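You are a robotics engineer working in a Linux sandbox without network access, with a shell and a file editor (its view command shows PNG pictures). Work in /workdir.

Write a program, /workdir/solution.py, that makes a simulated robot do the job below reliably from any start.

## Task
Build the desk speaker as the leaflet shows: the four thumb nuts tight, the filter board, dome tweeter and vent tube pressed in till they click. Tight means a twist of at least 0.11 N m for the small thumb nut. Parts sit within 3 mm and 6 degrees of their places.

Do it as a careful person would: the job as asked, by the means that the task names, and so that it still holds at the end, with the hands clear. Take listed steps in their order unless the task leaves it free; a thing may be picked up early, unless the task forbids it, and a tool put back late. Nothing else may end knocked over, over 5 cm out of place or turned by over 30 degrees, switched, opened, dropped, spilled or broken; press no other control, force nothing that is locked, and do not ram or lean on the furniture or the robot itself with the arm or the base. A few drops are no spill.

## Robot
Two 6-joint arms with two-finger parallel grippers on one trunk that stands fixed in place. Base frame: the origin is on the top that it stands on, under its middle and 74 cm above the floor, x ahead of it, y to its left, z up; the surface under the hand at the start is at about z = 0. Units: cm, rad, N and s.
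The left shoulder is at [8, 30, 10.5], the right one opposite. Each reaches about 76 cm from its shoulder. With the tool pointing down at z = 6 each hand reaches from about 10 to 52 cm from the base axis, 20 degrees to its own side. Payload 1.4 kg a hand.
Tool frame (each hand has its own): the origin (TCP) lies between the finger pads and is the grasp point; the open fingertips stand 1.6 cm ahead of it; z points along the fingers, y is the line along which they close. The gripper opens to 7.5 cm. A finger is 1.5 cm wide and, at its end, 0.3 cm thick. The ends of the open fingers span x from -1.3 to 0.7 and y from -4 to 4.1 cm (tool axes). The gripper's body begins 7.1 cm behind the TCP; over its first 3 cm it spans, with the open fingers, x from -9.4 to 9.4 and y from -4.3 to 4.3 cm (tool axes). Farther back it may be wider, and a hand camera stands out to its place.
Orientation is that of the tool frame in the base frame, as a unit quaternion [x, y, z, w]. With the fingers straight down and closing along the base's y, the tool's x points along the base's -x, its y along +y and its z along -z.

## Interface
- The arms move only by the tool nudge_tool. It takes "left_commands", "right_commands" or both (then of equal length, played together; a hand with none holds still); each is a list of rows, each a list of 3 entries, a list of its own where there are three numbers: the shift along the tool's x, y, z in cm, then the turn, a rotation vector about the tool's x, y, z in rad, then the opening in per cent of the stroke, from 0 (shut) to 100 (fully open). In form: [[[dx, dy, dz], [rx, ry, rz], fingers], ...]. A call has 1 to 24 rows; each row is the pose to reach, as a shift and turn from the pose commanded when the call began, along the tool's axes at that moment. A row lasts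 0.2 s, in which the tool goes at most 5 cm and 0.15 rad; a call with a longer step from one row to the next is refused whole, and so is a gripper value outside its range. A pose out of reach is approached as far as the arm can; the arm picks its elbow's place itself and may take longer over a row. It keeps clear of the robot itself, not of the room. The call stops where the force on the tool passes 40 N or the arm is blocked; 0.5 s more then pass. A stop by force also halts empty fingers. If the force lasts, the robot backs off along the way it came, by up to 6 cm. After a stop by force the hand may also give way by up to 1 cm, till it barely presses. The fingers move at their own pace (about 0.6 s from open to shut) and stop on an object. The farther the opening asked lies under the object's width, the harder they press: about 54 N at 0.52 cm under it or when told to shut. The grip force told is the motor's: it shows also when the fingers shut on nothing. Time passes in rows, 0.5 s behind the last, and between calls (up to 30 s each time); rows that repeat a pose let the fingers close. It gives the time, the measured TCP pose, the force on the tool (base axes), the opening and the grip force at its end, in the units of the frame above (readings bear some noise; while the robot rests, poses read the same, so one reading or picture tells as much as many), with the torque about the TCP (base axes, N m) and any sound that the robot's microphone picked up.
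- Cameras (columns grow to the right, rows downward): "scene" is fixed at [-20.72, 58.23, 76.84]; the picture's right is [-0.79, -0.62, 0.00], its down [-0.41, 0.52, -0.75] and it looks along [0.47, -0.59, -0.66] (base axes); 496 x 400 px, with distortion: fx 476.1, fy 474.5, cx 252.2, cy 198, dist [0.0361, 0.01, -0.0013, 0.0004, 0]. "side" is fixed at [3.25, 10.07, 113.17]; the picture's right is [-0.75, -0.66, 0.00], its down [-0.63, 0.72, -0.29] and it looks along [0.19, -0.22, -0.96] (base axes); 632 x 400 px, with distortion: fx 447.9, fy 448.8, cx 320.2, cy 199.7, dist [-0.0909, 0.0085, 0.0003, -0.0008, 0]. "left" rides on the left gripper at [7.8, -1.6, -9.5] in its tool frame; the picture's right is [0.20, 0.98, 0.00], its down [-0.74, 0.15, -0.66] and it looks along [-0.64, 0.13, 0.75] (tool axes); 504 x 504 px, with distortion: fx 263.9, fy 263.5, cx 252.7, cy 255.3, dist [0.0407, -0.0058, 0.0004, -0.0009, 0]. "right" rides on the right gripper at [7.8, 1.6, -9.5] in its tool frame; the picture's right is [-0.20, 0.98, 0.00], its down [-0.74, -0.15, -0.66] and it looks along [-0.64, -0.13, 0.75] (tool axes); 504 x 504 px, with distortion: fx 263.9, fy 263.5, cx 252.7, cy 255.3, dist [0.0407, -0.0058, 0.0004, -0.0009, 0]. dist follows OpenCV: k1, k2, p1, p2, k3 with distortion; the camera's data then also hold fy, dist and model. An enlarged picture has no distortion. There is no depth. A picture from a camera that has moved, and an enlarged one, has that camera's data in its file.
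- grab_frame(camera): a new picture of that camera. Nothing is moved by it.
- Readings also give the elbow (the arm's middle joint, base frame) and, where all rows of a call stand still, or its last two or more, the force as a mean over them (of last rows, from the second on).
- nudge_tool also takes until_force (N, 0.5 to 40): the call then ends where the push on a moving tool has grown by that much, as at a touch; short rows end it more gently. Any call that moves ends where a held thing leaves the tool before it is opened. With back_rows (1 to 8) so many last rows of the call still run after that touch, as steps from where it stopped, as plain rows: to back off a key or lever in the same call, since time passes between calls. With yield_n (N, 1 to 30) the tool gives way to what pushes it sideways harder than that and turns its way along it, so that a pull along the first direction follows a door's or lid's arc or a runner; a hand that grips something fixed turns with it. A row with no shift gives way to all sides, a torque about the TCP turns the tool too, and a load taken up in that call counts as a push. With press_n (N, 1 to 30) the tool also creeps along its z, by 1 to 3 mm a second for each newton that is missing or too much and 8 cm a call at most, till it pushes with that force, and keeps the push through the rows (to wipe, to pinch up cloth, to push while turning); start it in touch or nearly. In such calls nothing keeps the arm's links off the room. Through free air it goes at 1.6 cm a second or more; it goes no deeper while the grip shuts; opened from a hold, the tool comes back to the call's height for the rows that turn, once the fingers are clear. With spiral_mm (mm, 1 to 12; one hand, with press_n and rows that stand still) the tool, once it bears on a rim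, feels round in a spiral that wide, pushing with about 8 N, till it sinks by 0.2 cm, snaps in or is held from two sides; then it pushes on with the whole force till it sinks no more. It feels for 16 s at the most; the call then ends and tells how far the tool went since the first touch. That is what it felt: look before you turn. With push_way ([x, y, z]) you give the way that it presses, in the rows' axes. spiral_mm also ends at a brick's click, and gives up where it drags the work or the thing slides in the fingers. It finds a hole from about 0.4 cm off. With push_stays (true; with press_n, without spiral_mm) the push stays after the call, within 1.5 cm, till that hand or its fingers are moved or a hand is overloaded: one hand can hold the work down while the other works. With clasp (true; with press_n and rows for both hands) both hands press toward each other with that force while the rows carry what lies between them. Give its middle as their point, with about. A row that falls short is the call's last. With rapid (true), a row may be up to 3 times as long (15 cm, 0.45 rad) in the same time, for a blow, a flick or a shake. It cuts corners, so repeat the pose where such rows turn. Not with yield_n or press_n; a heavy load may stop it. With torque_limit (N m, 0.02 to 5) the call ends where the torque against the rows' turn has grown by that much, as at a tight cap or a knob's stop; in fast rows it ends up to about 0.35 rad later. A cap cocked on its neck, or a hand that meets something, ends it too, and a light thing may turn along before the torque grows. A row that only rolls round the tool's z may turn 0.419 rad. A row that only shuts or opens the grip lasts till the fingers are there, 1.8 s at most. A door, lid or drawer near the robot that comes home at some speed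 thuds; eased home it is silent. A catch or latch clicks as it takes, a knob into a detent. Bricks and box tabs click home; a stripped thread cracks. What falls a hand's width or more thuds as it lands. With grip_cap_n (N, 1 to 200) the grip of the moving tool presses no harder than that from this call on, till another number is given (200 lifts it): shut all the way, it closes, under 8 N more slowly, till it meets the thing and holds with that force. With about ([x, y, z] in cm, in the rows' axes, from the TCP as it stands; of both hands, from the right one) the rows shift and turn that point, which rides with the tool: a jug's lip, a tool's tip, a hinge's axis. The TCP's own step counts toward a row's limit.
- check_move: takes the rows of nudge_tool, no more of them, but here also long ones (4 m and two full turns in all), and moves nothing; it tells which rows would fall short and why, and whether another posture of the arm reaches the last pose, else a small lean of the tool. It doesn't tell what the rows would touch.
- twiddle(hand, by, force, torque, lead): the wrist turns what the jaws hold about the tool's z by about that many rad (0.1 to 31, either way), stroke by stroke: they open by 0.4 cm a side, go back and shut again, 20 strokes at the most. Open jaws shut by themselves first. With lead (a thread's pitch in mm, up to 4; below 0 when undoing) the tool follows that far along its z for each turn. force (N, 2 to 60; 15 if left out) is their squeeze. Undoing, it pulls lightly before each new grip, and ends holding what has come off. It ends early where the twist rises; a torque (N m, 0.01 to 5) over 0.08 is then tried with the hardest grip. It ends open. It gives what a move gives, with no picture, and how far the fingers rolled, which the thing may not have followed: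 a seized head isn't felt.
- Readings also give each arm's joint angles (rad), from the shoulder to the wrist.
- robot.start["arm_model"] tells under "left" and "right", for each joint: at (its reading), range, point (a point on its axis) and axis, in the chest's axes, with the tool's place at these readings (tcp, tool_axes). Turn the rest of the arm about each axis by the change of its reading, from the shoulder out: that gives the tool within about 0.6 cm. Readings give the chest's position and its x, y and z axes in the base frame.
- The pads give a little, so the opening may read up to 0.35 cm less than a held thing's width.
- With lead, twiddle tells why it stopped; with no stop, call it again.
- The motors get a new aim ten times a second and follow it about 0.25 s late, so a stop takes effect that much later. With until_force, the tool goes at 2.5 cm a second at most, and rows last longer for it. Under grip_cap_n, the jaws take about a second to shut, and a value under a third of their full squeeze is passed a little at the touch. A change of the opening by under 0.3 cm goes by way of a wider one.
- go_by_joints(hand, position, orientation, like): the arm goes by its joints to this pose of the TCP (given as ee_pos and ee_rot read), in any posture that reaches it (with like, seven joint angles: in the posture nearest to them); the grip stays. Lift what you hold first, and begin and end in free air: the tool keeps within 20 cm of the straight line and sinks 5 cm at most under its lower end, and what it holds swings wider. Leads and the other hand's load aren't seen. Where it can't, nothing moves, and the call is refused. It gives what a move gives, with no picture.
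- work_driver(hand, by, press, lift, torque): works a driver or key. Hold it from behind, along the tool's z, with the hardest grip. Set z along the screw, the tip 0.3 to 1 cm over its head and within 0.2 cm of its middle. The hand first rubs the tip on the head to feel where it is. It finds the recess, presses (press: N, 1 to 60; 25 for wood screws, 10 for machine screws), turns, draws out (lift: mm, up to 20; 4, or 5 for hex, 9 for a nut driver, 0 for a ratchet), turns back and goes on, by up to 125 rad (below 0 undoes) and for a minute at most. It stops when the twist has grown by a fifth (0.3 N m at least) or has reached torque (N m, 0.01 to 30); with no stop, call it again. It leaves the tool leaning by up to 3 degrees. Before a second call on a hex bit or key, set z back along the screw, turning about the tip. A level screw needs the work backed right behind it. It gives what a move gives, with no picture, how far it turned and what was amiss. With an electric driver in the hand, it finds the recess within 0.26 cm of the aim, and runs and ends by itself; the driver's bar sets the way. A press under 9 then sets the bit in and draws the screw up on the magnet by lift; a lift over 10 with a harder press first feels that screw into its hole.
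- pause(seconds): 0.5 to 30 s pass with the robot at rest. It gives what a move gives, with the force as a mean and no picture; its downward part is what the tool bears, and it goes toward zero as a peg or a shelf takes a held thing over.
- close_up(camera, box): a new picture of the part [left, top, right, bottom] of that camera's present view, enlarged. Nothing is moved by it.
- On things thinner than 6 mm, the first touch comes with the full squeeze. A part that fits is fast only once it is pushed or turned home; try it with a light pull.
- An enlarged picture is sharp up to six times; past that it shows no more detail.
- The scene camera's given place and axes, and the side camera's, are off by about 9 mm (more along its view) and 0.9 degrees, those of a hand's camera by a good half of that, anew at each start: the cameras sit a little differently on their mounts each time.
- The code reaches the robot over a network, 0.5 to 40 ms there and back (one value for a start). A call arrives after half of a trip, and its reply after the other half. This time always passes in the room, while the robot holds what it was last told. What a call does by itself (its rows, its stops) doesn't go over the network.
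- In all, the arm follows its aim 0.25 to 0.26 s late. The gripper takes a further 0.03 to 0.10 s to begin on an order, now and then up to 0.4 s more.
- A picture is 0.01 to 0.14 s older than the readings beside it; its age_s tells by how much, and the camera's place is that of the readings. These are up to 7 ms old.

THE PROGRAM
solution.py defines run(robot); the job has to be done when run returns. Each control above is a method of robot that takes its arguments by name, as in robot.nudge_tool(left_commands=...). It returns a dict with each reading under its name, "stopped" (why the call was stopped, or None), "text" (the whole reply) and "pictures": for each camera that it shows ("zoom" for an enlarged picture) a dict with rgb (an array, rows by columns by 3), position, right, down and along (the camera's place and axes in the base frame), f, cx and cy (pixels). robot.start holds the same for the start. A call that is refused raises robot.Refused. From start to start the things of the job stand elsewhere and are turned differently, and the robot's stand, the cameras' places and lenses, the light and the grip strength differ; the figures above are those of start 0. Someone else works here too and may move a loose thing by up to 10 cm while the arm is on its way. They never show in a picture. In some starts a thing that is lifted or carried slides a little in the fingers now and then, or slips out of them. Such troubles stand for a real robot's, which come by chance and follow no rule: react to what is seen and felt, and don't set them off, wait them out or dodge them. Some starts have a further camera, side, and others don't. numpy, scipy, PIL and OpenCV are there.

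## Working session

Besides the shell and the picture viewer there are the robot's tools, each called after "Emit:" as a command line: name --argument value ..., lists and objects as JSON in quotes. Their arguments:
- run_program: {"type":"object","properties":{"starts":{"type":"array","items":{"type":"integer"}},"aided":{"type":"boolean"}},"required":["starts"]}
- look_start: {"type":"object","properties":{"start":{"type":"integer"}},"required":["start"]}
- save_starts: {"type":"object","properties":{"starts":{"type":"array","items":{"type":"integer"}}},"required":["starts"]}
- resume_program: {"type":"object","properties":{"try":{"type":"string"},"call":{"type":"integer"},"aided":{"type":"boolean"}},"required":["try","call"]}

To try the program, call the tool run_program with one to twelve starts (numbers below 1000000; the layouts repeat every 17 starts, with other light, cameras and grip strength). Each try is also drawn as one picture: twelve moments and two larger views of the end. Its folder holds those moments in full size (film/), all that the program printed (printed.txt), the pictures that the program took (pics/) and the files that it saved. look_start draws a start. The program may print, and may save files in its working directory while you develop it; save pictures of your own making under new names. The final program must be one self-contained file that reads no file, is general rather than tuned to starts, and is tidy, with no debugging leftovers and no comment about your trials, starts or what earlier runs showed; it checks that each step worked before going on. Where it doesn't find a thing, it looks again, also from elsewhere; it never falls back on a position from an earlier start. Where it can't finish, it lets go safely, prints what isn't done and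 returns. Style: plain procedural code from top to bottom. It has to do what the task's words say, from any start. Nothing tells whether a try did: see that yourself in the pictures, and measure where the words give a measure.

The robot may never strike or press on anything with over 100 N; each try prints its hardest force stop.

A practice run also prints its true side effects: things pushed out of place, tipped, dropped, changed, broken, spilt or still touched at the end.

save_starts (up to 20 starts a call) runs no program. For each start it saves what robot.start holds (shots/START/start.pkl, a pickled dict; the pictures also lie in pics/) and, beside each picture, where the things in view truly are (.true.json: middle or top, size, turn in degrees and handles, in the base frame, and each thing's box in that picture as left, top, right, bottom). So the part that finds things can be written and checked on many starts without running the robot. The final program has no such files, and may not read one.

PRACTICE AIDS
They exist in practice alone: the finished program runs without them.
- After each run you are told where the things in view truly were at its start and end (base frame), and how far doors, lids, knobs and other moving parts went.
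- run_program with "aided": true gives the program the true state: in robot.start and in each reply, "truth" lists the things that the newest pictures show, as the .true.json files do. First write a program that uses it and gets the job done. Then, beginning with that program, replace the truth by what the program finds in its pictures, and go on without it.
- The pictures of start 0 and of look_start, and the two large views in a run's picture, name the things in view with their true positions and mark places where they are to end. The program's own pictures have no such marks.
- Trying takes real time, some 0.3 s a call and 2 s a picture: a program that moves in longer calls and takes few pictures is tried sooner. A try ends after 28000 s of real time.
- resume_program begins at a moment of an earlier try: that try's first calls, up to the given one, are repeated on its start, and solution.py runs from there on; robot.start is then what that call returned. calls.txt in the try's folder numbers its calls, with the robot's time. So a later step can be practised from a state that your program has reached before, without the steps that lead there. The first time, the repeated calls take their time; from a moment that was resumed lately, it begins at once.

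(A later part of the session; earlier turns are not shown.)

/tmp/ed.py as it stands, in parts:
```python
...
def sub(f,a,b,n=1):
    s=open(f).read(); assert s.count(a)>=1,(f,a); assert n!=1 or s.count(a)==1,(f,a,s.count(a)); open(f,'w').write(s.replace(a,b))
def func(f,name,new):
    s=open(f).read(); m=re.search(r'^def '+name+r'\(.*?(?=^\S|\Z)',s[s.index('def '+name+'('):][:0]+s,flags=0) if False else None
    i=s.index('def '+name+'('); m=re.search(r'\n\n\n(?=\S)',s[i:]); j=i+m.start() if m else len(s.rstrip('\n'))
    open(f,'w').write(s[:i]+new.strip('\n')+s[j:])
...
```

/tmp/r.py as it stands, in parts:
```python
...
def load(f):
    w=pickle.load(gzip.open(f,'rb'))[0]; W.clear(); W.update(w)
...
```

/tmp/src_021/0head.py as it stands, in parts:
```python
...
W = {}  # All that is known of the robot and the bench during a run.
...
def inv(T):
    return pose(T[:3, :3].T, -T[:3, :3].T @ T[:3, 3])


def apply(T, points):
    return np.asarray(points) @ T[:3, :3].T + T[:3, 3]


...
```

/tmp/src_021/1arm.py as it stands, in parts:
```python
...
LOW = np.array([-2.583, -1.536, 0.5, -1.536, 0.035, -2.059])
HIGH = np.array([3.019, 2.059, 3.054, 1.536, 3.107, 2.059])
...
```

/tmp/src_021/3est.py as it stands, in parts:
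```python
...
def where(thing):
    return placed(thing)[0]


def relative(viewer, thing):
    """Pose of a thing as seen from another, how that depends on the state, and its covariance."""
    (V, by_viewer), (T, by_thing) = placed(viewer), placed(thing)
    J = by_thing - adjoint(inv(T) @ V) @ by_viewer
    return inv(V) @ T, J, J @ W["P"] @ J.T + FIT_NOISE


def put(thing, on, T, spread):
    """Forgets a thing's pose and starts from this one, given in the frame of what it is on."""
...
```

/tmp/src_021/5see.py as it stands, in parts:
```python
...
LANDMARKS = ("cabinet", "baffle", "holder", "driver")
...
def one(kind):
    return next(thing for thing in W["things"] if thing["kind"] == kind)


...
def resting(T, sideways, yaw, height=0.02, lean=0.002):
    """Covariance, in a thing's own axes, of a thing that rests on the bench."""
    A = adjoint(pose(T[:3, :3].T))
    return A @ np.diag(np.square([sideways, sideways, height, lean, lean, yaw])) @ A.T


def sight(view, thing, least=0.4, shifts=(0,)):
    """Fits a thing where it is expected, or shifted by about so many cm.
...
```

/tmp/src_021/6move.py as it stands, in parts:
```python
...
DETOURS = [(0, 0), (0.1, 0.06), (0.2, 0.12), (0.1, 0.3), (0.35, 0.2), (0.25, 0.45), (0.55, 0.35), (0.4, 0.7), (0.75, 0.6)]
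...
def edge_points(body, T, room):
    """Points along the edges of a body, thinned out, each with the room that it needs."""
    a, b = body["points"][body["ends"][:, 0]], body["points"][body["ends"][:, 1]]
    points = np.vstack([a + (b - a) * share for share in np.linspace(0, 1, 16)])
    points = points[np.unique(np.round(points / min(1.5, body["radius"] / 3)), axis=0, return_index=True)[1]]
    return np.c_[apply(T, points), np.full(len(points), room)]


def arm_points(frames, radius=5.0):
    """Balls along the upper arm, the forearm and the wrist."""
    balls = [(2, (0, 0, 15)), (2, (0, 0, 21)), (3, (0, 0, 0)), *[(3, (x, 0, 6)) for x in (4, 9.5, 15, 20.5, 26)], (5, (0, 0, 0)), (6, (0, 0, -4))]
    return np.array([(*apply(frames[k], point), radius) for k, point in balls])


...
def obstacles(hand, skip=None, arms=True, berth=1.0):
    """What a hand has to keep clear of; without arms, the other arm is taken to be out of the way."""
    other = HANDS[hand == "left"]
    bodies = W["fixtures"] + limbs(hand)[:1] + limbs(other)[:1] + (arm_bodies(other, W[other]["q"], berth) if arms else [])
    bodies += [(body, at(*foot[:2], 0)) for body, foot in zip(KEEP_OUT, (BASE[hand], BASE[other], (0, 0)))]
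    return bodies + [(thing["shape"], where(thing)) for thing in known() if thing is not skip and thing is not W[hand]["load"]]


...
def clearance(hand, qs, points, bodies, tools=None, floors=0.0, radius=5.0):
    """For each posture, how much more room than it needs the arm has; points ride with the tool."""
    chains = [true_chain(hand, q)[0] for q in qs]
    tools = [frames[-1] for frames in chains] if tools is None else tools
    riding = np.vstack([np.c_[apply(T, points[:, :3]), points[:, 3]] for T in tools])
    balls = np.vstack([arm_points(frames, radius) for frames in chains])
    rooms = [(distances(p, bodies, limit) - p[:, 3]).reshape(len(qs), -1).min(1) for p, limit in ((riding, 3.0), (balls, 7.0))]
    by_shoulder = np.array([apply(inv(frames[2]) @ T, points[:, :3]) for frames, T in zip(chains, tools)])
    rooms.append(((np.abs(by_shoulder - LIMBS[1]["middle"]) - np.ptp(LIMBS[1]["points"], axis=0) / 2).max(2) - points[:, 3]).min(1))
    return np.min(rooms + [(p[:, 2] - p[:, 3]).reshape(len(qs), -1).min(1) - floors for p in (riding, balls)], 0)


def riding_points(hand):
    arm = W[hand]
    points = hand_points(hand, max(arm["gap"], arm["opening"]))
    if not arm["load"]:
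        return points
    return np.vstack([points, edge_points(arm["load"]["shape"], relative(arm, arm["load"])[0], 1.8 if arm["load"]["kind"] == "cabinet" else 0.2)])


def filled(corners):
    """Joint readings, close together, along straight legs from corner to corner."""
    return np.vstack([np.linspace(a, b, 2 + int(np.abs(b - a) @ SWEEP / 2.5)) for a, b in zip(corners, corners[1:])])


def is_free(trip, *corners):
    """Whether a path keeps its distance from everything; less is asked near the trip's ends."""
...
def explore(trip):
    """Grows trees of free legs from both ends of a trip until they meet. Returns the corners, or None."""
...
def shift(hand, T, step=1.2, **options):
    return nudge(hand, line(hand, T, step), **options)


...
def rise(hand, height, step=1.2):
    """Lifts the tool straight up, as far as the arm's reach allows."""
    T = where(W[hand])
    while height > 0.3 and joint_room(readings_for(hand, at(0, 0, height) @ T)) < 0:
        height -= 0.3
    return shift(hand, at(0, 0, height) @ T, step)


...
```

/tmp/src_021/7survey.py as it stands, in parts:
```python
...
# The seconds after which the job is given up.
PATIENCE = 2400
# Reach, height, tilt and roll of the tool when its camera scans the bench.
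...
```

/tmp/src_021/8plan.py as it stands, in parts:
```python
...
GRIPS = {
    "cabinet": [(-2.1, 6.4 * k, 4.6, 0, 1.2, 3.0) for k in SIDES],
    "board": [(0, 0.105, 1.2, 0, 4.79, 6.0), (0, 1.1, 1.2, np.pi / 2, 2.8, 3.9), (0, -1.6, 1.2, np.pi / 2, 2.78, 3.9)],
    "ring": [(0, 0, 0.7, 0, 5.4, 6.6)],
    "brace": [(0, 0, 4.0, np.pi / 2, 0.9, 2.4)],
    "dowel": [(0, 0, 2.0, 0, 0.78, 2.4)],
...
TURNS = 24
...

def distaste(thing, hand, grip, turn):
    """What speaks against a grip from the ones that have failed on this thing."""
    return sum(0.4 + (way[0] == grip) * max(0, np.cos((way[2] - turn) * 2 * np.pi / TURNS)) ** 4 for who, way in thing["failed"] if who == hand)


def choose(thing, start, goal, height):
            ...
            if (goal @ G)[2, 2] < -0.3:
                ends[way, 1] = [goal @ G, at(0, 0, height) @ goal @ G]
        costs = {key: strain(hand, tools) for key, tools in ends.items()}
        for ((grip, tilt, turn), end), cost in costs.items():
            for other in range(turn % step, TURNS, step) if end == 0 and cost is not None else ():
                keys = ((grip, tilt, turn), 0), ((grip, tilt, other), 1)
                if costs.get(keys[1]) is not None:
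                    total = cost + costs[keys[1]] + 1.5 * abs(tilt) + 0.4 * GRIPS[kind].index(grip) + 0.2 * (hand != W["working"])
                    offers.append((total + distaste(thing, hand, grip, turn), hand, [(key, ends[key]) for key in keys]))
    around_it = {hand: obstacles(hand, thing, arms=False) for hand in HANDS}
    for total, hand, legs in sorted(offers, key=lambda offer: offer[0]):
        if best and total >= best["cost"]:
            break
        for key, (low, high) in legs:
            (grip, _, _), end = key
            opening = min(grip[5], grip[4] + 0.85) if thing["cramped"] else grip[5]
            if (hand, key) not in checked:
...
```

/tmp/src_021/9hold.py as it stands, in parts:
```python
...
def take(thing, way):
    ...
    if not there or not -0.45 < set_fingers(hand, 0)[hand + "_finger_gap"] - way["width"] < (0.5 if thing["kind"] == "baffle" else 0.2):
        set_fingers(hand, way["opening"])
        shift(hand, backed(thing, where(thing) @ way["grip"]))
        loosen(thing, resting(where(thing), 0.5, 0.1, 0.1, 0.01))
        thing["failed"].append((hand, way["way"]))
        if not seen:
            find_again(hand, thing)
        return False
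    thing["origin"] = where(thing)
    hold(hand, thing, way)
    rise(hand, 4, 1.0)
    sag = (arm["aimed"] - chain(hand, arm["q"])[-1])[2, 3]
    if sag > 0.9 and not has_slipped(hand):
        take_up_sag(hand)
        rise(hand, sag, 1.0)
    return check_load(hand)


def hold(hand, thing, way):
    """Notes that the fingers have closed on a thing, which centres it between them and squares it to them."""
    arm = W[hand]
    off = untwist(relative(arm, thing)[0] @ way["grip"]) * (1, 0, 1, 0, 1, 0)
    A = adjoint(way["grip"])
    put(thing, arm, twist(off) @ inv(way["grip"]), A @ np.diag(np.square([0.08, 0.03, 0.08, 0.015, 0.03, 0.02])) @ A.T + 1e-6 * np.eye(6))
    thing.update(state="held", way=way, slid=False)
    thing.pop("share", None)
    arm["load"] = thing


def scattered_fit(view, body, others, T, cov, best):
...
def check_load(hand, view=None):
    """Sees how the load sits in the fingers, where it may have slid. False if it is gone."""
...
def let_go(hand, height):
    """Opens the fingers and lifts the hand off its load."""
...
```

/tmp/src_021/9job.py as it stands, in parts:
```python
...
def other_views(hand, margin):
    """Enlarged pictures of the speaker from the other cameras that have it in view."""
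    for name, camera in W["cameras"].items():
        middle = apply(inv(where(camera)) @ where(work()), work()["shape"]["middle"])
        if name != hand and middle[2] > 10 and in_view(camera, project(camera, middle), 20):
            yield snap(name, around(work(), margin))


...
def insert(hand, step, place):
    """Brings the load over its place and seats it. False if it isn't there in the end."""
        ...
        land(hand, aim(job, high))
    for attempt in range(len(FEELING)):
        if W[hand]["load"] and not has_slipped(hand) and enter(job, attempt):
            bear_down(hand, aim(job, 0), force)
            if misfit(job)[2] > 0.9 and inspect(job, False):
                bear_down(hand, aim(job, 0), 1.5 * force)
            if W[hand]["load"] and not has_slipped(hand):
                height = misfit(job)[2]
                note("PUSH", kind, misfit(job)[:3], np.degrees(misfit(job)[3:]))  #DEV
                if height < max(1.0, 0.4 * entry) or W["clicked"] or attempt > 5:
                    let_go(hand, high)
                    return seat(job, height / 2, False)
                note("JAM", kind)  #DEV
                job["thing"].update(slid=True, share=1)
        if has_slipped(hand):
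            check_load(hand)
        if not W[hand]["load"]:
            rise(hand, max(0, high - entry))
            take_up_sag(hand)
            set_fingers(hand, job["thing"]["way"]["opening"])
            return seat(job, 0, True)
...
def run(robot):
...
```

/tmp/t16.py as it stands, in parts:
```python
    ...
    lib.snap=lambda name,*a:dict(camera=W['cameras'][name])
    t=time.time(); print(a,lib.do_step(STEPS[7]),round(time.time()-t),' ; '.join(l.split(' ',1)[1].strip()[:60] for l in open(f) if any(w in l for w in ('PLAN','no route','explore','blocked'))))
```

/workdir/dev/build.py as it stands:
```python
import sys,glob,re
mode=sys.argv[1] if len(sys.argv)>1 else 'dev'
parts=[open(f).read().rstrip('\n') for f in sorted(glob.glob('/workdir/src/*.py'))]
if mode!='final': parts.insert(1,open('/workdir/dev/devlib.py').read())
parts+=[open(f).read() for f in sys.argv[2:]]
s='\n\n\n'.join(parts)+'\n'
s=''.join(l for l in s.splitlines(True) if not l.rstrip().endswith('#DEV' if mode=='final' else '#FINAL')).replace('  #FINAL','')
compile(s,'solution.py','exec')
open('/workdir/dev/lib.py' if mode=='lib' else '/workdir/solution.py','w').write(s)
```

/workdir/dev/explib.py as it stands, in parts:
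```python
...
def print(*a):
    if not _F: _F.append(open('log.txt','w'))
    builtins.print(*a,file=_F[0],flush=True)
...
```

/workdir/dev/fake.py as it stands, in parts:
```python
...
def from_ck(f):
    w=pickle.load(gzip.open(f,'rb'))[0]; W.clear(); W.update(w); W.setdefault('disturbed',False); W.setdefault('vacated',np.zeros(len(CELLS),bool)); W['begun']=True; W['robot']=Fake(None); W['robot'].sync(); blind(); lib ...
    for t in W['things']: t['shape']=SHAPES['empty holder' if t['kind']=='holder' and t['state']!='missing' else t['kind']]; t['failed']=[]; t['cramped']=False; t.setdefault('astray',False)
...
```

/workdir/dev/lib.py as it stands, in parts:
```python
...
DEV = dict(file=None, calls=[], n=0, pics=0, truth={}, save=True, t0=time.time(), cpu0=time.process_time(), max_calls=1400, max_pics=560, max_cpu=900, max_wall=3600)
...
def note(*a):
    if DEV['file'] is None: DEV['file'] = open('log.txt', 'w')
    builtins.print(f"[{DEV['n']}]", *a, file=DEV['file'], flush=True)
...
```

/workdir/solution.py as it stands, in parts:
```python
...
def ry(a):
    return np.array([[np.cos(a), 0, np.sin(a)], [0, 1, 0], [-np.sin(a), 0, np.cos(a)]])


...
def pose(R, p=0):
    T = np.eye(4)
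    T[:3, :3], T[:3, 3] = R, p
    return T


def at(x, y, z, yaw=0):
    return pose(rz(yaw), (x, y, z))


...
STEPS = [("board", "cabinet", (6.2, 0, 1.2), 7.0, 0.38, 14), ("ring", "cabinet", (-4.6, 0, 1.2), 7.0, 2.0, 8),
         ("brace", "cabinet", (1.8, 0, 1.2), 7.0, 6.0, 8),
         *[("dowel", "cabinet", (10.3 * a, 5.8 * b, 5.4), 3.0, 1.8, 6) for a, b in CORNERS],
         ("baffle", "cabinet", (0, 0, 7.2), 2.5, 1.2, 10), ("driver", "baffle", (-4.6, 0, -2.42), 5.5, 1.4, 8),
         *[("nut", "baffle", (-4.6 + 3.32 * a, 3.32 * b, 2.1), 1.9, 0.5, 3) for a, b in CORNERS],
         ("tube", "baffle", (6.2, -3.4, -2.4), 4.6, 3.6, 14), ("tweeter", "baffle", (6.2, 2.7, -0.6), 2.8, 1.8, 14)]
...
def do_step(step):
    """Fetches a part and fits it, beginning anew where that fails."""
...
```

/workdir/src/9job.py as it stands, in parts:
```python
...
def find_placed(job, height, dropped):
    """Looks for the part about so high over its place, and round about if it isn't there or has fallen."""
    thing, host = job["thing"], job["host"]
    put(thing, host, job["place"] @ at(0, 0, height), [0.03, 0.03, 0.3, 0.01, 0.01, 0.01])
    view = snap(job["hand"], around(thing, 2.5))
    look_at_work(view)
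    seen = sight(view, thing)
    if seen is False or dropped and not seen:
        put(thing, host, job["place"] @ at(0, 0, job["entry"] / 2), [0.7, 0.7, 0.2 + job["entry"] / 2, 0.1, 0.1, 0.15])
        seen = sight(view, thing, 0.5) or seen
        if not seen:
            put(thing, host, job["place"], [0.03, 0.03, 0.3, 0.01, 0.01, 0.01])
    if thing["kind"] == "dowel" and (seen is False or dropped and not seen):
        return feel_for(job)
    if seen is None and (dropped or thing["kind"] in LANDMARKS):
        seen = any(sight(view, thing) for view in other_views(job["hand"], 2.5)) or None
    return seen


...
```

```bash
cd /workdir; python3 - <<'E'
exec(open('/tmp/ed.py').read())
sub('6move.py','''def riding_points(hand):
    arm = W[hand]''','''def riding_points(hand, swing=0.0):
    """Points on a hand and its load, each with the room that it needs; swing is more room for the load."""
    arm = W[hand]''')
sub('6move.py','''    return np.vstack([points, edge_points(arm["load"]["shape"], relative(arm, arm["load"])[0], 1.8 if arm["load"]["kind"] == "cabinet" else 0.2)])''',
'''    room = swing + (1.8 if arm["load"]["kind"] == "cabinet" else 0.2)
    return np.vstack([points, edge_points(arm["load"]["shape"], relative(arm, arm["load"])[0], room)])''')
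sub('6move.py','''for p, limit in ((riding, 3.0), (balls, 7.0))]''','''for p, limit in ((riding, reach), (balls, 7.0))]''')
sub('6move.py','''    balls = np.vstack([arm_points(frames, radius) for frames in chains])''','''    balls, reach = np.vstack([arm_points(frames, radius) for frames in chains]), max(3.0, points[:, 3].max() + 1.2)''')
func('6move.py','route','''def trip_to(hand, goal, margin, swing):
    """What a path to a goal has to keep to."""
    ends, points, bodies = np.array([W[hand]["q"], goal]), riding_points(hand, swing), obstacles(hand, berth=min(1.0, margin))
    return dict(hand=hand, ends=ends, points=points, bodies=bodies, margin=margin, limits=(LOW + 0.07, HIGH - 0.07),
                rooms=np.minimum(margin, clearance(hand, ends, points, bodies)) - 0.15,
                lows=[max(0, apply(where(dict(hand=hand, q=q)), points[:, :3])[:, 2].min() - 2.5 - swing) for q in ends])


def route(hand, goal, margin):
    """A path of joint readings from where the arm is to a goal that keeps this margin, or None.

    The baffle reaches far out from the fingers and dips, so it gets a wider berth where there is room for that."""
    detours = [np.array([0, -fold, fold - lift, lift * 0.8, 0, 0]) for lift, fold in DETOURS]
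    for swing in (4.0, 3.0, 1.5, 0) if W[hand]["load"] is one("baffle") else (0,):
        trip = trip_to(hand, goal, margin, swing)
        if trip["rooms"][1] < -1.2 - swing:
            note("goal blocked", trip["rooms"])  #DEV
            return None
        for pair in [(d, d) for d in detours] + [pair for d in detours[2:] for pair in ((d, detours[0]), (detours[0], d))]:
            corners = [trip["ends"][0], *np.clip(trip["ends"] + pair, *trip["limits"]), goal]
            if is_free(trip, *corners):
                if W[hand]["load"] is one("baffle"): note("swing", swing)  #DEV
                return filled(corners)
    corners = explore(trip)
    note("explore", margin, corners and len(corners))  #DEV
    if corners is None:
        return None
    kept = [0]
    while kept[-1] < len(corners) - 1:
        kept.append(next(k for k in range(len(corners) - 1, kept[-1], -1) if k == kept[-1] + 1 or is_free(trip, corners[kept[-1]], corners[k])))
    return filled([corners[k] for k in kept])
''')
sub('9hold.py','''    thing["origin"] = where(thing)
''','''    thing["origin"], low = where(thing), where(W[hand])
''')
sub('9hold.py','''        rise(hand, sag, 1.0)
    return check_load(hand)
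''','''        rise(hand, sag, 1.0)
    if check_load(hand) and has_drooped(hand):
        note("DROOP")  #DEV
        shift(hand, low, 0.6)
        let_go(hand, 4)
        put(thing, None, thing["origin"], resting(thing["origin"], 0.5, 0.1, 0.2, 0.02))
        thing["failed"].append((hand, way["way"]))
    return arm["load"] is thing


def has_drooped(hand):
    """Whether the baffle has begun to swing down in the fingers, so that it would hang from them on the way."""
    thing = W[hand]["load"]
    return thing["kind"] == "baffle" and (where(thing) - where(W[hand]) @ inv(thing["way"]["grip"]))[2, 3] < -1
''')
func('8plan.py','distaste','''def distaste(thing, hand, grip, tilt, turn):
    """What speaks against a grip: the ones that have failed on this thing, and that the baffle swings down from a hand leaning over it."""
    failures = [way for who, way in thing["failed"] if who == hand]
    swings = grip == GRIPS["baffle"][2] and turn == 0 and tilt > 0.3
    return 1.5 * swings + sum(0.4 + (way[0] == grip) * max(0, np.cos((way[2] - turn) * 2 * np.pi / TURNS)) ** 4 for way in failures)
''')
sub('8plan.py','distaste(thing, hand, grip, turn), hand','distaste(thing, hand, grip, tilt, turn), hand')
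sub('9job.py','''    if seen is None and (dropped or thing["kind"] in LANDMARKS):
        seen = any(sight(view, thing) for view in other_views(job["hand"], 2.5)) or None
''','''    fallen = dropped and not seen and thing["kind"] in LANDMARKS
    if fallen and any(sight(view, thing, 0.5, (4,)) for view in other_views(job["hand"], 7)):
        return True
    if seen is None and (dropped or thing["kind"] in LANDMARKS):
        seen = any(sight(view, thing, 0.5 if fallen else 0.4) for view in other_views(job["hand"], 2.5)) or None
''')
sub('7survey.py','PATIENCE = 2400','PATIENCE = 1800')
E
cd /workdir; grep -n "^DETOURS\|^LANDMARKS" -A1 src/*.py; grep -n "^def one" -A3 src/*.py; grep -n "^def best_fit" -A22 src/5see.py; python3 dev/build.py lib; sed -i "s/'PLAN','no route'/'PLAN','swing','no route'/" /tmp/t16.py; timeout 200 python3 /tmp/t16.py 021_start171 021_start189; grep -h "PLAN baffle ('[a-z]*', 2, [0-9]*, 0," runs/01[4-9]*/log.txt runs/02*/log.txt
```

```text
src/5see.py:4:LANDMARKS = ("cabinet", "baffle", "holder", "driver")
src/5see.py-5-# The colour that gives a thing away: its name, the size of the patch and how high that lies.
--
src/6move.py:8:DETOURS = [(0, 0), (0.1, 0.06), (0.2, 0.12), (0.1, 0.3), (0.35, 0.2), (0.25, 0.45), (0.55, 0.35), (0.4, 0.7), (0.75, 0.6)]
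src/6move.py-9-# Postures for an idle arm: outward turn, reach, height and tilt.
src/5see.py:29:def one(kind):
src/5see.py-30-    return next(thing for thing in W["things"] if thing["kind"] == kind)
src/5see.py-31-
src/5see.py-32-
116:def best_fit(view, thing, others, T, cov, enough, gate):
117-    """Share of the edges found, pose, information and share of right colours of the best fit near a pose."""
118-    body, best = thing["shape"], (0, T, None, 0)
119-    blur = blur_of(view, body, T, cov)
120-    for attempt in range(3 if blur > 4 else 2):
121-        start = search(view, body, T, 2 * cov, others) if blur > 4 or attempt else T
122-        fitted, information, share = refine(view, body, start, T, cov, others)
123-        change, colours = untwist(inv(T) @ fitted), agreement(view, body, fitted, others)[2]
124-        if change @ np.linalg.solve(cov, change) < gate and colours > 0.5 and share > best[0]:
125-            best = share, fitted, information, colours
126-        if best[0] > enough + 0.15 * (blur > 8):
127-            break
128-    note_fit(view, thing, T, best, blur, cov, others)  #DEV
129-    return best
130-
131-
132-def accept(view, thing, fit, others):
133-    _, T, information, _ = fit
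134-    turn = bolt_turn(view, T, others) if thing["kind"] == "driver" else None
135-    if turn is not None:
136-        note("bolt turn", np.degrees(turn))  #DEV
137-        loosen(thing, [0, 0, 0, 0, 0, abs(turn) if abs(turn) > 0.025 else 0])
138-        T, information = T @ at(0, 0, 0, turn), information + np.diag([0, 0, 0, 0, 0, 0.006 ** -2])

   [50, 56, 7] own9.0 b1:3.9 w9.0 z4
   [48, 55, 18] own9.0 b1:6.0 w9.0 z15
   [44, 53, 27] own9.0 b1:8.8 w9.0 z24
   [44, 49, 28] own9.0 b1:6.5 w9.0 z25
   [43, 44, 29] own9.0 b1:7.0 w9.0 z26
   [41, 39, 29] own9.0 b1:8.4 w9.0 z27
   [39, 35, 29] own9.0 b0:9.0 w9.0 z27
   [37, 32, 29] own9.0 b0:9.0 w9.0 z27
   [34, 29, 29] own9.0 b0:9.0 w9.0 z26
   [30, 26, 28] own9.0 b0:9.0 w9.0 z25
   [27, 25, 27] own9.0 b0:9.0 w9.0 z24
   [24, 24, 25] own8.0 b2:8.0 w9.0 z22
   [21, 23, 23] own5.9 b2:5.9 w9.0 z20
   [18, 23, 21] own3.8 b2:3.8 w9.0 z18
   [21, 21, 18] own5.1 b9:4.9 w9.0 z16
   [24, 19, 14] own6.9 b27:3.7 w9.0 z12
021_start171 True 2 PLAN baffle ('left', 2, 24, 12, True, 2.26) ; swing 1.5

   [59, -13, 6] own9.0 b17:3.8 w9.0 z4
   [58, -13, 10] own9.0 b17:4.5 w9.0 z8
   [56, -15, 11] own9.0 b17:5.6 w9.0 z9
   [54, -17, 12] own9.0 b17:7.3 w9.0 z9
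   [51, -19, 13] own9.0 b0:9.0 w9.0 z9
   [49, -21, 13] own9.0 b0:9.0 w9.0 z9
   [47, -22, 13] own9.0 b17:6.4 w9.0 z9
   [44, -24, 13] own9.0 b17:5.2 w9.0 z9
   [41, -25, 13] own9.0 b17:4.9 w9.0 z9
   [39, -26, 13] own9.0 b17:5.9 w9.0 z8
   [36, -27, 12] own9.0 b12:6.3 w9.0 z8
   [33, -27, 11] own9.0 b12:5.7 w9.0 z7
   [30, -28, 10] own9.0 b12:5.1 w9.0 z7
   [27, -28, 9] own7.2 b12:4.4 w9.0 z6
   [25, -28, 8] own4.0 b12:3.6 w9.0 z5
   [23, -28, 6] own3.8 b12:2.4 w9.0 z4

   [30, -16, 6] own9.0 b3:0.7 w9.0 z4
   [31, -14, 7] own9.0 b3:2.7 w9.0 z5
   [33, -10, 10] own9.0 b3:5.7 w9.0 z8
   [35, -6, 11] own9.0 b12:7.8 w9.0 z10
   [36, -2, 13] own9.0 b0:9.0 w9.0 z11
   [37, 2, 15] own9.0 b11:7.9 w9.0 z13
   [37, 7, 16] own9.0 b11:6.6 w9.0 z14
   [37, 11, 17] own9.0 b11:7.5 w9.0 z15
   [36, 14, 17] own9.0 b11:8.0 w9.0 z15
   [34, 18, 17] own9.0 b25:7.2 w9.0 z15
   [33, 21, 17] own9.0 b25:7.0 w9.0 z15
   [31, 24, 17] own9.0 b25:6.7 w9.0 z15
   [29, 26, 17] own9.0 b25:6.1 w9.0 z15
   [26, 29, 16] own7.7 b26:5.3 w9.0 z14
   [27, 29, 14] own7.0 b26:3.5 w9.0 z12
021_start189 True 9 PLAN baffle ('right', 2, 24, 12, False, 2.54) ; swing 0 ; PLAN baffle ('left', 3, 24, 0, True, 2.51) ; swing 4.0
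[248] PLAN baffle ('left', 2, 8, 0, True, 2.24)
[211] PLAN baffle ('right', 2, 8, 0, True, 3.26)
[187] PLAN baffle ('left', 2, 8, 0, True, 2.27)
[352] PLAN baffle ('left', 2, 36, 0, True, 2.99)
[229] PLAN baffle ('left', 2, 8, 0, True, 2.26)
[245] PLAN baffle ('left', 2, 8, 0, True, 2.27) 
[229] PLAN baffle ('left', 2, 8, 0, True, 2.22) 
[327] PLAN baffle ('left', 2, 36, 0, True, 2.45) 
```

```bash
cd /workdir; python3 - <<'E'
exec(open('/tmp/ed.py').read())
sub('6move.py','''    detours = [np.array([0, -fold, fold - lift, lift * 0.8, 0, 0]) for lift, fold in DETOURS]
    for swing in''','''    detours = [np.array([0, -fold, fold - lift, lift * 0.8, 0, 0]) for lift, fold in DETOURS]
    usual = [(d, d) for d in detours] + [pair for d in detours[2:] for pair in ((d, detours[0]), (detours[0], d))]
    for swing in''')
sub('6move.py','''        for pair in [(d, d) for d in detours] + [pair for d in detours[2:] for pair in ((d, detours[0]), (detours[0], d))]:
''','''        for pair in sorted(product(detours, detours), key=lambda pair: np.abs(pair).sum()) if swing else usual:
''')
E
cd /workdir; python3 dev/build.py lib; timeout 200 python3 /tmp/t16.py 021_start171; python3 - <<'E'
import sys; sys.path.insert(0,'/workdir/dev')
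from fake import *
from_ck('/workdir/runs/021_start171/ck7.pkl')
for b,T in W['fixtures']: print(apply(T,b['points']).min(0).round(),apply(T,b['points']).max(0).round())
E
```

```text
   [50, 56, 7] own9.0 b1:3.9 w9.0 z4
   [47, 55, 13] own9.0 b1:5.4 w9.0 z10
   [44, 53, 18] own9.0 b1:6.4 w9.0 z16
   [42, 51, 21] own9.0 b1:7.0 w9.0 z19
   [42, 46, 21] own9.0 b1:3.9 w9.0 z19
   [42, 42, 21] own9.0 b1:2.9 w9.0 z18
   [42, 39, 20] own9.0 b1:3.0 w9.0 z18
   [41, 35, 20] own9.0 b1:3.5 w9.0 z17
   [40, 32, 19] own9.0 b1:4.3 w9.0 z17
   [38, 28, 18] own9.0 b1:5.5 w9.0 z16
   [36, 26, 17] own9.0 b1:6.9 w9.0 z15
   [34, 23, 16] own9.0 b24:5.9 w9.0 z14
   [32, 21, 15] own9.0 b24:5.0 w9.0 z13
   [29, 20, 14] own9.0 b26:3.5 w9.0 z12
   [27, 18, 12] own9.0 b26:2.1 w9.0 z11
   [25, 18, 11] own7.8 b27:1.3 w9.0 z10
021_start171 True 5 PLAN baffle ('left', 2, 24, 12, True, 2.26) ; swing 1.5
[-21.  -5.   0.] [ 5.  5. 61.]
[56.  3.  0.] [77. 47. 27.]
```

```bash
cd /workdir; python3 - <<'E'
exec(open('/tmp/ed.py').read())
sub('6move.py','''    detours = [np.array([0, -fold, fold - lift, lift * 0.8, 0, 0]) for lift, fold in DETOURS]
    usual = [(d, d) for d in detours] + [pair for d in detours[2:] for pair in ((d, detours[0]), (detours[0], d))]
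''','''    detours, lifts = ([np.array([0, -fold, fold - lift, lift * 0.8, 0, 0]) for lift, fold in kinds] for kinds in (DETOURS, LIFTS))
    usual = [(d, d) for d in detours] + [pair for d in detours[2:] for pair in ((d, detours[0]), (detours[0], d))]
    wide = sorted(product(detours[::2] + lifts, repeat=2), key=lambda pair: np.abs(pair).sum())
''')
sub('6move.py','sorted(product(detours, detours), key=lambda pair: np.abs(pair).sum()) if swing else usual','wide if swing else usual')
sub('6move.py','(0.4, 0.7), (0.75, 0.6)]\n','(0.4, 0.7), (0.75, 0.6)]\nLIFTS = [(0.25, 0), (0.45, 0), (0.6, 0.1), (0.35, 0.45)]\n')
E
cd /workdir; sed -n 5,11p src/6move.py; python3 dev/build.py lib; (timeout 250 python3 /tmp/t16.py 021_start159 021_start152 021_start217 021_start162 021_start170 021_start141 2>&1 | grep -v "^   \[\|^$" > /tmp/o1.txt &); timeout 200 python3 /tmp/t16.py 021_start171;  timeout 200 python3 /tmp/t16.py 021_start140 021_start150 021_start146 021_start144 020_start166 020_start145| grep -v "^   \[\|^$"; sleep 3; cat /tmp/o1.txt
```

```text
# How far the tool sweeps, in cm, for one rad of each joint.
SWEEP = np.array([45, 45, 35, 22, 18, 12])
# Lift of the forearm and fold of the arm, in rad, that a path may take to get over things.
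DETOURS = [(0, 0), (0.1, 0.06), (0.2, 0.12), (0.1, 0.3), (0.35, 0.2), (0.25, 0.45), (0.55, 0.35), (0.4, 0.7), (0.75, 0.6)]
LIFTS = [(0.25, 0), (0.45, 0), (0.6, 0.1), (0.35, 0.45)]
# Postures for an idle arm: outward turn, reach, height and tilt.
PARKING = [(turn, reach, 26, 0.6) for turn, reach in ((0.7, 30), (0.35, 30), (0, 30), (0, 36), (-0.2, 36), (-0.5, 36))]

   [50, 56, 7] own9.0 b1:3.9 w9.0 z4
   [47, 54, 15] own9.0 b1:5.4 w9.0 z12
   [43, 52, 21] own9.0 b1:7.5 w9.0 z19
   [41, 50, 23] own9.0 b1:6.9 w9.0 z21
   [42, 46, 23] own9.0 b1:4.6 w9.0 z21
   [42, 42, 23] own9.0 b1:4.1 w9.0 z21
   [42, 38, 22] own9.0 b1:4.1 w9.0 z20
   [41, 35, 21] own9.0 b1:4.4 w9.0 z19
   [40, 31, 20] own9.0 b1:5.1 w9.0 z18
   [38, 28, 19] own9.0 b1:6.1 w9.0 z17
   [36, 26, 18] own9.0 b1:7.3 w9.0 z16
   [34, 23, 17] own9.0 b24:6.9 w9.0 z15
   [32, 21, 16] own9.0 b24:5.6 w9.0 z14
   [30, 20, 14] own9.0 b26:4.1 w9.0 z13
   [27, 19, 13] own9.0 b26:2.6 w9.0 z11
   [25, 18, 11] own7.8 b27:1.3 w9.0 z10
021_start171 True 8 PLAN baffle ('left', 2, 24, 12, True, 2.26) ; swing 1.5
021_start140 True 2 PLAN baffle ('left', 0, 44, 0, True, 2.17) ; swing 4.0
021_start150 True 1 PLAN baffle ('left', 1, 16, 0, True, 1.96) ; swing 4.0
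021_start146 True 6 PLAN baffle ('left', 1, 16, 0, True, 1.94) ; swing 1.5
021_start144 True 2 PLAN baffle ('left', 3, 8, 0, True, 2.32) ; swing 4.0
020_start166 True 8 PLAN baffle ('right', 2, 40, 12, False, 2.86) ; swing 1.5 ; PLAN baffle ('left', 1, 8, 0, True, 1.65) ; swing 4.0
020_start145 True 4 PLAN baffle ('left', 4, 32, 0, False, 2.88) ; swing 3.0 ; PLAN baffle ('left', 0, 8, 0, True, 0.97) ; swing 3.0
021_start159 True 1 PLAN baffle ('left', 0, 8, 12, True, 1.23) ; swing 4.0
021_start152 True 1 PLAN baffle ('left', 0, 16, 0, True, 1.08) ; swing 4.0
021_start217 True 9 PLAN baffle ('right', 2, 40, 12, False, 2.85) ; swing 0 ; PLAN baffle ('left', 1, 8, 0, True, 1.64) ; swing 4.0
021_start162 True 7 PLAN baffle ('left', 4, 32, 0, False, 2.88) ; swing 3.0 ; PLAN baffle ('left', 0, 8, 0, True, 0.96) ; swing 3.0
021_start170 True 8 PLAN baffle ('left', 0, 8, 0, True, 1.55) ; swing 0
021_start141 True 1 PLAN baffle ('left', 0, 8, 0, True, 1.09) ; swing 4.0
```

```bash
cd /workdir; cat > /tmp/t17.py <<'E'
import sys; sys.path.insert(0,'/workdir/dev')
from fake import *
import fake
first=True
for a,dx,dy,droop in [('021_start171',2.5,-1.9,0),('021_start171',5.9,-4.3,0),('021_start141',-2,2,0),('021_start189',None,0,1)]:
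    from_ck(f'/workdir/runs/{a}/ck7.pkl'); W['time']=0
    if first: fake.blind=lambda:None; first=False
    f=f'/tmp/fake_{a}.txt'; lib.DEV['file']=open(f,'w'); lib.DEV['n']=0; lib.DEV['cpu0']=time.process_time()
    lib.snap=lambda name,*a:dict(camera=W['cameras'][name])
    if dx: put(one('baffle'),one('cabinet'),at(dx,dy,7.4,0.05),[0.1]*3+[0.01]*3)
    if droop:
        n=[0]
        def cl(hand,view=None):
            n[0]+=1
            if n[0]==1:
                L=W[hand]['load']; put(L,W[hand],relative(W[hand],L)[0]@at(6.2,0,0)@pose(ry(-0.26))@at(-6.2,0,0),[0.1]*3+[0.01]*3)
            return True
        lib.check_load=cl
    t=time.time(); print(a,lib.do_step(STEPS[7]),round(time.time()-t),' ; '.join(l.split(' ',1)[1].strip()[:60] for l in open(f) if any(w in l for w in ('PLAN','no route','explore','blocked','DROOP'))))
E
timeout 250 python3 /tmp/t17.py; python3 dev/build.py final; python3 -m py_compile solution.py; wc solution.py; grep -n "DEV\|note(\|#FINAL\|open(\|pickle\|truth\|start [0-9]" solution.py | head; sed -n 1,70p solution.py
```

```text
021_start171 True 0 PLAN baffle ('left', 0, 8, 0, True, 1.04)
021_start171 True 0 PLAN baffle ('left', 0, 8, 0, True, 1.03)
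021_start141 True 0 PLAN baffle ('right', 0, 8, 0, True, 0.89)
021_start189 True 18 PLAN baffle ('right', 2, 24, 12, False, 2.54) ; DROOP ; PLAN baffle ('right', 2, 24, 12, False, 3.74) ; PLAN baffle ('left', 3, 24, 0, True, 2.51)
  2241  15500 115959 solution.py
"""Builds the desk speaker: finds the parts with the hand cameras, then fits them in the leaflet's order."""
from itertools import islice, product

import cv2
import numpy as np
from scipy.ndimage import gaussian_filter1d, median_filter, minimum_filter1d
from scipy.spatial import ConvexHull
from scipy.spatial.transform import Rotation

W = {}  # All that is known of the robot and the bench during a run.


# ---------------------------------------------------------------- poses

def rx(a):
    return np.array([[1, 0, 0], [0, np.cos(a), -np.sin(a)], [0, np.sin(a), np.cos(a)]])


def ry(a):
    return np.array([[np.cos(a), 0, np.sin(a)], [0, 1, 0], [-np.sin(a), 0, np.cos(a)]])


def rz(a):
    return np.array([[np.cos(a), -np.sin(a), 0], [np.sin(a), np.cos(a), 0], [0, 0, 1]])


def pose(R, p=0):
    T = np.eye(4)
    T[:3, :3], T[:3, 3] = R, p
    return T


def at(x, y, z, yaw=0):
    return pose(rz(yaw), (x, y, z))


def inv(T):
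    return pose(T[:3, :3].T, -T[:3, :3].T @ T[:3, 3])


def apply(T, points):
    return np.asarray(points) @ T[:3, :3].T + T[:3, 3]


def twist(x):
    return pose(cv2.Rodrigues(np.array(x[3:], float))[0], x[:3])


def untwist(T):
    return np.r_[T[:3, 3], Rotation.from_matrix(T[:3, :3]).as_rotvec()]


def adjoint(T):
    R, (x, y, z) = T[:3, :3], T[:3, 3]
    A = np.zeros((6, 6))
    A[:3, :3], A[3:, 3:], A[:3, 3:] = R, R, np.array([[0, -z, y], [z, 0, -x], [-y, x, 0]]) @ R
    return A


def upright(T, z):
    return at(T[0, 3], T[1, 3], z, np.arctan2(T[1, 0] - T[0, 1], T[0, 0] + T[1, 1]))


# ---------------------------------------------------------------- the arms

HANDS = ("left", "right")
BASE = {"left": np.array([6.0, 30.0, 10.5]), "right": np.array([6.0, -30.0, 10.5])}
SIGN = {"left": np.array([-1.0, 1, 1, 1, 1, 1]), "right": np.array([1.0, 1, 1, 1, -1, -1])}
LOW = np.array([-2.583, -1.536, 0.5, -1.536, 0.035, -2.059])
HIGH = np.array([3.019, 2.059, 3.054, 1.536, 3.107, 2.059])
```

```bash
cd /workdir; cat > /tmp/flake.py <<'E'
import ast,builtins,sys
src=open('/workdir/solution.py').read(); t=ast.parse(src)
top=set(dir(builtins)); defs={}
for n in t.body:
    if isinstance(n,ast.FunctionDef): top.add(n.name); defs[n.name]=n
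    elif isinstance(n,(ast.Import,ast.ImportFrom)):
        for a in n.names: top.add((a.asname or a.name).split('.')[0]); defs[(a.asname or a.name).split('.')[0]]=n
    else:
        for m in ast.walk(n):
            if isinstance(m,ast.Name) and isinstance(m.ctx,ast.Store): top.add(m.id); defs.setdefault(m.id,n)
loads=[m.id for m in ast.walk(t) if isinstance(m,ast.Name) and isinstance(m.ctx,ast.Load)]
print('unused top:',[k for k in defs if k not in loads])
for f in t.body:
    if isinstance(f,ast.FunctionDef):
        st={m.id for m in ast.walk(f) if isinstance(m,ast.Name) and isinstance(m.ctx,ast.Store)}; ar={m.arg for m in ast.walk(f) if isinstance(m,ast.arg)}|{m.name for m in ast.walk(f) if isinstance(m,ast.ExceptHandler) and m.name}
        ld={m.id for m in ast.walk(f) if isinstance(m,ast.Name) and isinstance(m.ctx,ast.Load)}
        if ld-st-ar-top: print('UNDEFINED',f.name,ld-st-ar-top)
        if (st|ar)-ld-{'_'}: print('unused',f.name,(st|ar)-ld-{'_'})
print([type(n).__name__ for n in ast.walk(t) if isinstance(n,(ast.ClassDef,ast.Global))], max(map(len,src.split('\n'))))
E
python3 /tmp/flake.py; grep -n "#" solution.py | grep -v "^[0-9]*:#" | head; tail -50 solution.py
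```

```text
unused top: ['run']
unused discover {'score'}
unused scan {'gain'}
unused insert {'kind'}
[] 152
10:W = {}  # All that is known of the robot and the bench during a run.
    hand = way["hand"]
    use(hand)
    W[hand]["opening"] = 0.1
    if not travel(hand, readings_for(hand, at(0, 0, 2) @ proud @ way["grip"])):
        return
    find_work(hand)
    T = at(0, 0, 1) @ where(dowel) @ way["grip"]
    for force in (7, 12):
        settle(hand, at(0, 0, 0.9) @ T, (0, 0, 1.6), 0.12, 2)
        bear_down(hand, T, force)
        off = apply(where(W[hand]), (0, 0, 1.6)) - apply(T, (0, 0, 1.6))
        shift(hand, at(0, 0, 1.4) @ T, 0.6)
        if off[2] < 0.15:
            break
    rise(hand, 1)


def get_ready(robot):
    """Calibrates and finds the parts. A thing moved meanwhile would pass for a fault of the arms, so then it starts over."""
    for _ in range(3):
        begin(robot)
        calibrate()
        if not W["disturbed"]:
            break
    survey(lambda: not known("missing"), 14)
    W["begun"] = True


def clear_hands():
    """Puts down whatever is still held and lifts the hands away."""
    for hand in HANDS:
        if W[hand]["load"] and not put_away(hand):
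            print("The", W[hand]["load"]["kind"], "is still in the", hand, "hand: there is no safe place for it within reach.")
    use(None)


def run(robot):
    done = 0
    try:
        get_ready(robot)
        while done < len(STEPS) and do_step(STEPS[done]):
            done += 1
        for thing in known("fitted"):
            if thing["kind"] == "dowel" and done == len(STEPS):
                press_flush(thing)
        clear_hands()
    except (robot.Refused, np.linalg.LinAlgError) as error:
        print("Stopped:", error)
        clear_hands()
    print("The speaker is built." if done == len(STEPS) else "Not done: " + ", ".join(step[0] for step in STEPS[done:]) + ".")
```

```bash
cd /workdir; ls dev; grep -h "#DEV\|#FINAL" src/*.py | grep -v '^ *note("' | cut -c1-190; grep -n "score" src/5see.py | sed -n 1,14p; grep -n "^def scan" -A10 src/7survey.py; grep -n "^def insert" -A3 src/9job.py; grep -n "^def call" -A42 src/*.py; cat dev/build.py
```

```text
all.py
build.py
cal.pkl
data.py
devlib.py
e1.py
e2.py
e3.py
est.py
explib.py
fake.py
go.sh
kin.py
lib.py
mod.py
mont.py
sum.sh
truth.py
v
views.pkl
vis.py
                pic=DEV["pics"],  #DEV
    note_fit(view, thing, T, best, blur, cov, others)  #DEV
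    note_found(thing)  #DEV
    note_call(name, arguments, reply)  #DEV
                if W[hand]["load"] is one("baffle"): note("swing", swing)  #DEV
        if slack: note("sag", off)  #DEV
        if resumed(robot): done = W["step"]  #DEV
        if not DEV["resume"]: get_ready(robot)  #DEV
        get_ready(robot)  #FINAL
        while done < len(STEPS) and do_step(STEPS[done]):  #FINAL
        while done < min(len(STEPS), DEV["stop"]) and (done in DEV["skip"].get(START, ()) or checkpoint(done) or do_step(STEPS[done]) or go_on(done)):  #DEV
    finally:  #DEV
        note_end()  #DEV
193:    score, spots = (cv2.blur(patch, (4, 4)) - 0.8 * cv2.blur(patch, (13, 13))) * (mat > 0.08), []
194:    while len(spots) < 6 and score.max() > 0.22:
195:        i, j = np.unravel_index(score.argmax(), score.shape)
197:        score[np.linalg.norm(grid - grid[i, j], axis=2) < max(1.1 * size, 2.5)] = 0
213:            scores = colour_scores(view, body, back @ T, others, np.c_[shifts @ T[:3, :3], 0 * shifts], reach)
214:            turns.append((scores.max(), at(*shifts[scores.argmax()]) @ T))
217:    for score, T in trials:
223:        note("try", view["camera"]["name"], kind, T[:2, 3], f"score {score:.2f} share {share:.2f} part {part:.2f} px {pixels:.0f} match {match:.2f}")  #DEV
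327:        score = (inside - before / 2 - (left + right) / 4) * (inside > 0.7) * (before < -0.3) * (np.maximum(left, right) < 0.4) * (left + right < -0.5)
328:        if score.max() > best[0]:
329:            best = score.max(), at(*CELLS[score.argmax()], yaw)
37:def scan(hand, offers, done):
38-    """Goes to the first of these lookouts that can be reached and takes in what is seen from there."""
39-    use(hand)
40-    for gain, q in offers:
41-        done.append(q)
42-        if travel(hand, q, (1.0,)):
43-            note("scan", hand, gain)  #DEV
44-            observe(snap(hand))
45-            return
46-
47-
194:def insert(hand, step, place):
195-    """Brings the load over its place and seats it. False if it isn't there in the end."""
196-    kind, host, _, high, entry, force = step
197-    job = dict(hand=hand, thing=W[hand]["load"], host=one(host), place=place, high=high, entry=entry, force=force)
src/6move.py:15:def call(name, **arguments):
src/6move.py-16-    reply = getattr(W["robot"], name)(**arguments)
src/6move.py-17-    if "left_ee_pos" in reply:
src/6move.py-18-        read_arms(reply)
src/6move.py-19-    heard = str(reply.get("heard"))
src/6move.py-20-    if "snap" in heard or "pop" in heard:
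src/6move.py-21-        W["clicked"] = "pop" not in heard
src/6move.py-22-    note_call(name, arguments, reply)  #DEV
src/6move.py-23-    return reply
src/6move.py-24-
src/6move.py-25-
src/6move.py-26-def hand_points(hand, gap):
src/6move.py-27-    """Points on the fingers, the gripper's body and its camera, each with the room that it needs."""
src/6move.py-28-    points, sections = [], np.array(FINGER)
src/6move.py-29-    for z in (1.6, 1.1, 0.5, -0.2, -0.9, -1.8, -2.8, -3.9, -5.1, -6.6):
src/6move.py-30-        back, inner, outer = (np.interp(-z, -sections[:, 0], column) for column in sections.T[1:])
src/6move.py-31-        points += [(x, k * (gap / 2 + y), z, 0.17 - 0.06 * z) for x in np.linspace(0.68, back, 2 + int(0.7 - back))
src/6move.py-32-                   for y in (inner, outer) for k in SIDES]
src/6move.py-33-    points += [(x, y, z, 0.8) for x in np.linspace(-9.4, 5, 8) for y in (-4.2, -1.4, 1.4, 4.2) for z in (-7.1, -12) if x < 0 or abs(y) < 2 or z < -8]
src/6move.py-34-    housing = apply(camera_mount(hand), [(x, y, z) for x in (-2.2, 0, 2.2) for y in (-2.2, 0, 2.2) for z in (0, -2.5)])
src/6move.py-35-    return np.vstack([points, np.c_[housing, np.full(len(housing), 0.8)]])
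src/6move.py-36-
src/6move.py-37-
src/6move.py-38-def edge_points(body, T, room):
src/6move.py-39-    """Points along the edges of a body, thinned out, each with the room that it needs."""
src/6move.py-40-    a, b = body["points"][body["ends"][:, 0]], body["points"][body["ends"][:, 1]]
src/6move.py-41-    points = np.vstack([a + (b - a) * share for share in np.linspace(0, 1, 16)])
src/6move.py-42-    points = points[np.unique(np.round(points / min(1.5, body["radius"] / 3)), axis=0, return_index=True)[1]]
src/6move.py-43-    return np.c_[apply(T, points), np.full(len(points), room)]
src/6move.py-44-
src/6move.py-45-
src/6move.py-46-def arm_points(frames, radius=5.0):
src/6move.py-47-    """Balls along the upper arm, the forearm and the wrist."""
src/6move.py-48-    balls = [(2, (0, 0, 15)), (2, (0, 0, 21)), (3, (0, 0, 0)), *[(3, (x, 0, 6)) for x in (4, 9.5, 15, 20.5, 26)], (5, (0, 0, 0)), (6, (0, 0, -4))]
src/6move.py-49-    return np.array([(*apply(frames[k], point), radius) for k, point in balls])
src/6move.py-50-
src/6move.py-51-
src/6move.py-52-def arm_bodies(hand, q, berth=1.0):
src/6move.py-53-    """An arm's moving links and its hand, grown by a share of the distance that the robot keeps between its arms."""
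src/6move.py-54-    bodies = zip([*LIMBS[1:], W[hand]["shape"]], berth * np.array([3, 4, 5, 5, 6]), true_chain(hand, q)[0][[2, 3, 4, 5, 7]])
src/6move.py-55-    return [(dict(body, planes=body["planes"] - np.float32([0, 0, 0, by]), radius=body["radius"] + by), T) for body, by, T in bodies]
src/6move.py-56-
src/6move.py-57-
import sys,glob,re
mode=sys.argv[1] if len(sys.argv)>1 else 'dev'
parts=[open(f).read().rstrip('\n') for f in sorted(glob.glob('/workdir/src/*.py'))]
if mode!='final': parts.insert(1,open('/workdir/dev/devlib.py').read())
parts+=[open(f).read() for f in sys.argv[2:]]
s='\n\n\n'.join(parts)+'\n'
s=''.join(l for l in s.splitlines(True) if not l.rstrip().endswith('#DEV' if mode=='final' else '#FINAL')).replace('  #FINAL','')
compile(s,'solution.py','exec')
open('/workdir/dev/lib.py' if mode=='lib' else '/workdir/solution.py','w').write(s)
```

```bash
cd /workdir; python3 - <<'E'
exec(open('/tmp/ed.py').read())
sub('5see.py','for score, T in trials:','for _, T in trials:')
sub('5see.py','f"score {score:.2f} share','f"share')
sub('7survey.py','for gain, q in offers:\n        done','for _, q in offers:\n        done')
sub('7survey.py','note("scan", hand, gain)','note("scan", hand)')
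sub('9job.py','    kind, host, _, high, entry, force = step\n','    _, host, _, high, entry, force = step\n')
sub('9job.py','note("PUSH", kind,','note("PUSH", step[0],')
sub('9job.py','note("JAM", kind)','note("JAM", step[0])')
E
cd /workdir; python3 dev/build.py lib; python3 dev/build.py final; python3 /tmp/flake.py; rm -rf /tmp/src_022; cp -r src /tmp/src_022; cp solution.py /tmp/final_022.py
cat > /tmp/t18.py <<'E'
# the final file against the kinematic stand-in
import sys,shutil; sys.path.insert(0,'/tmp/fin'); 
src=open('/workdir/solution.py').read()+"\nimport time\nDEV={}\n"
import os; os.makedirs('/tmp/fin',exist_ok=True); open('/tmp/fin/lib.py','w').write(src)
open('/tmp/fin/fake.py','w').write(open('/workdir/dev/fake.py').read().replace("sys.path.insert(0,'/workdir/dev')",""))
import importlib; importlib.invalidate_caches()
from fake import *
import fake; print(lib.__file__)
from_ck('/workdir/runs/021_start144/ck0.pkl'); W['time']=0
lib.snap=lambda name,*a:dict(camera=W['cameras'][name])
lib.get_ready=lambda r:None
lib.run(W['robot'])
E
timeout 200 python3 /tmp/t18.py
```

```text
unused top: ['run']
[] 152
/tmp/fin/lib.py
The speaker is built.
```

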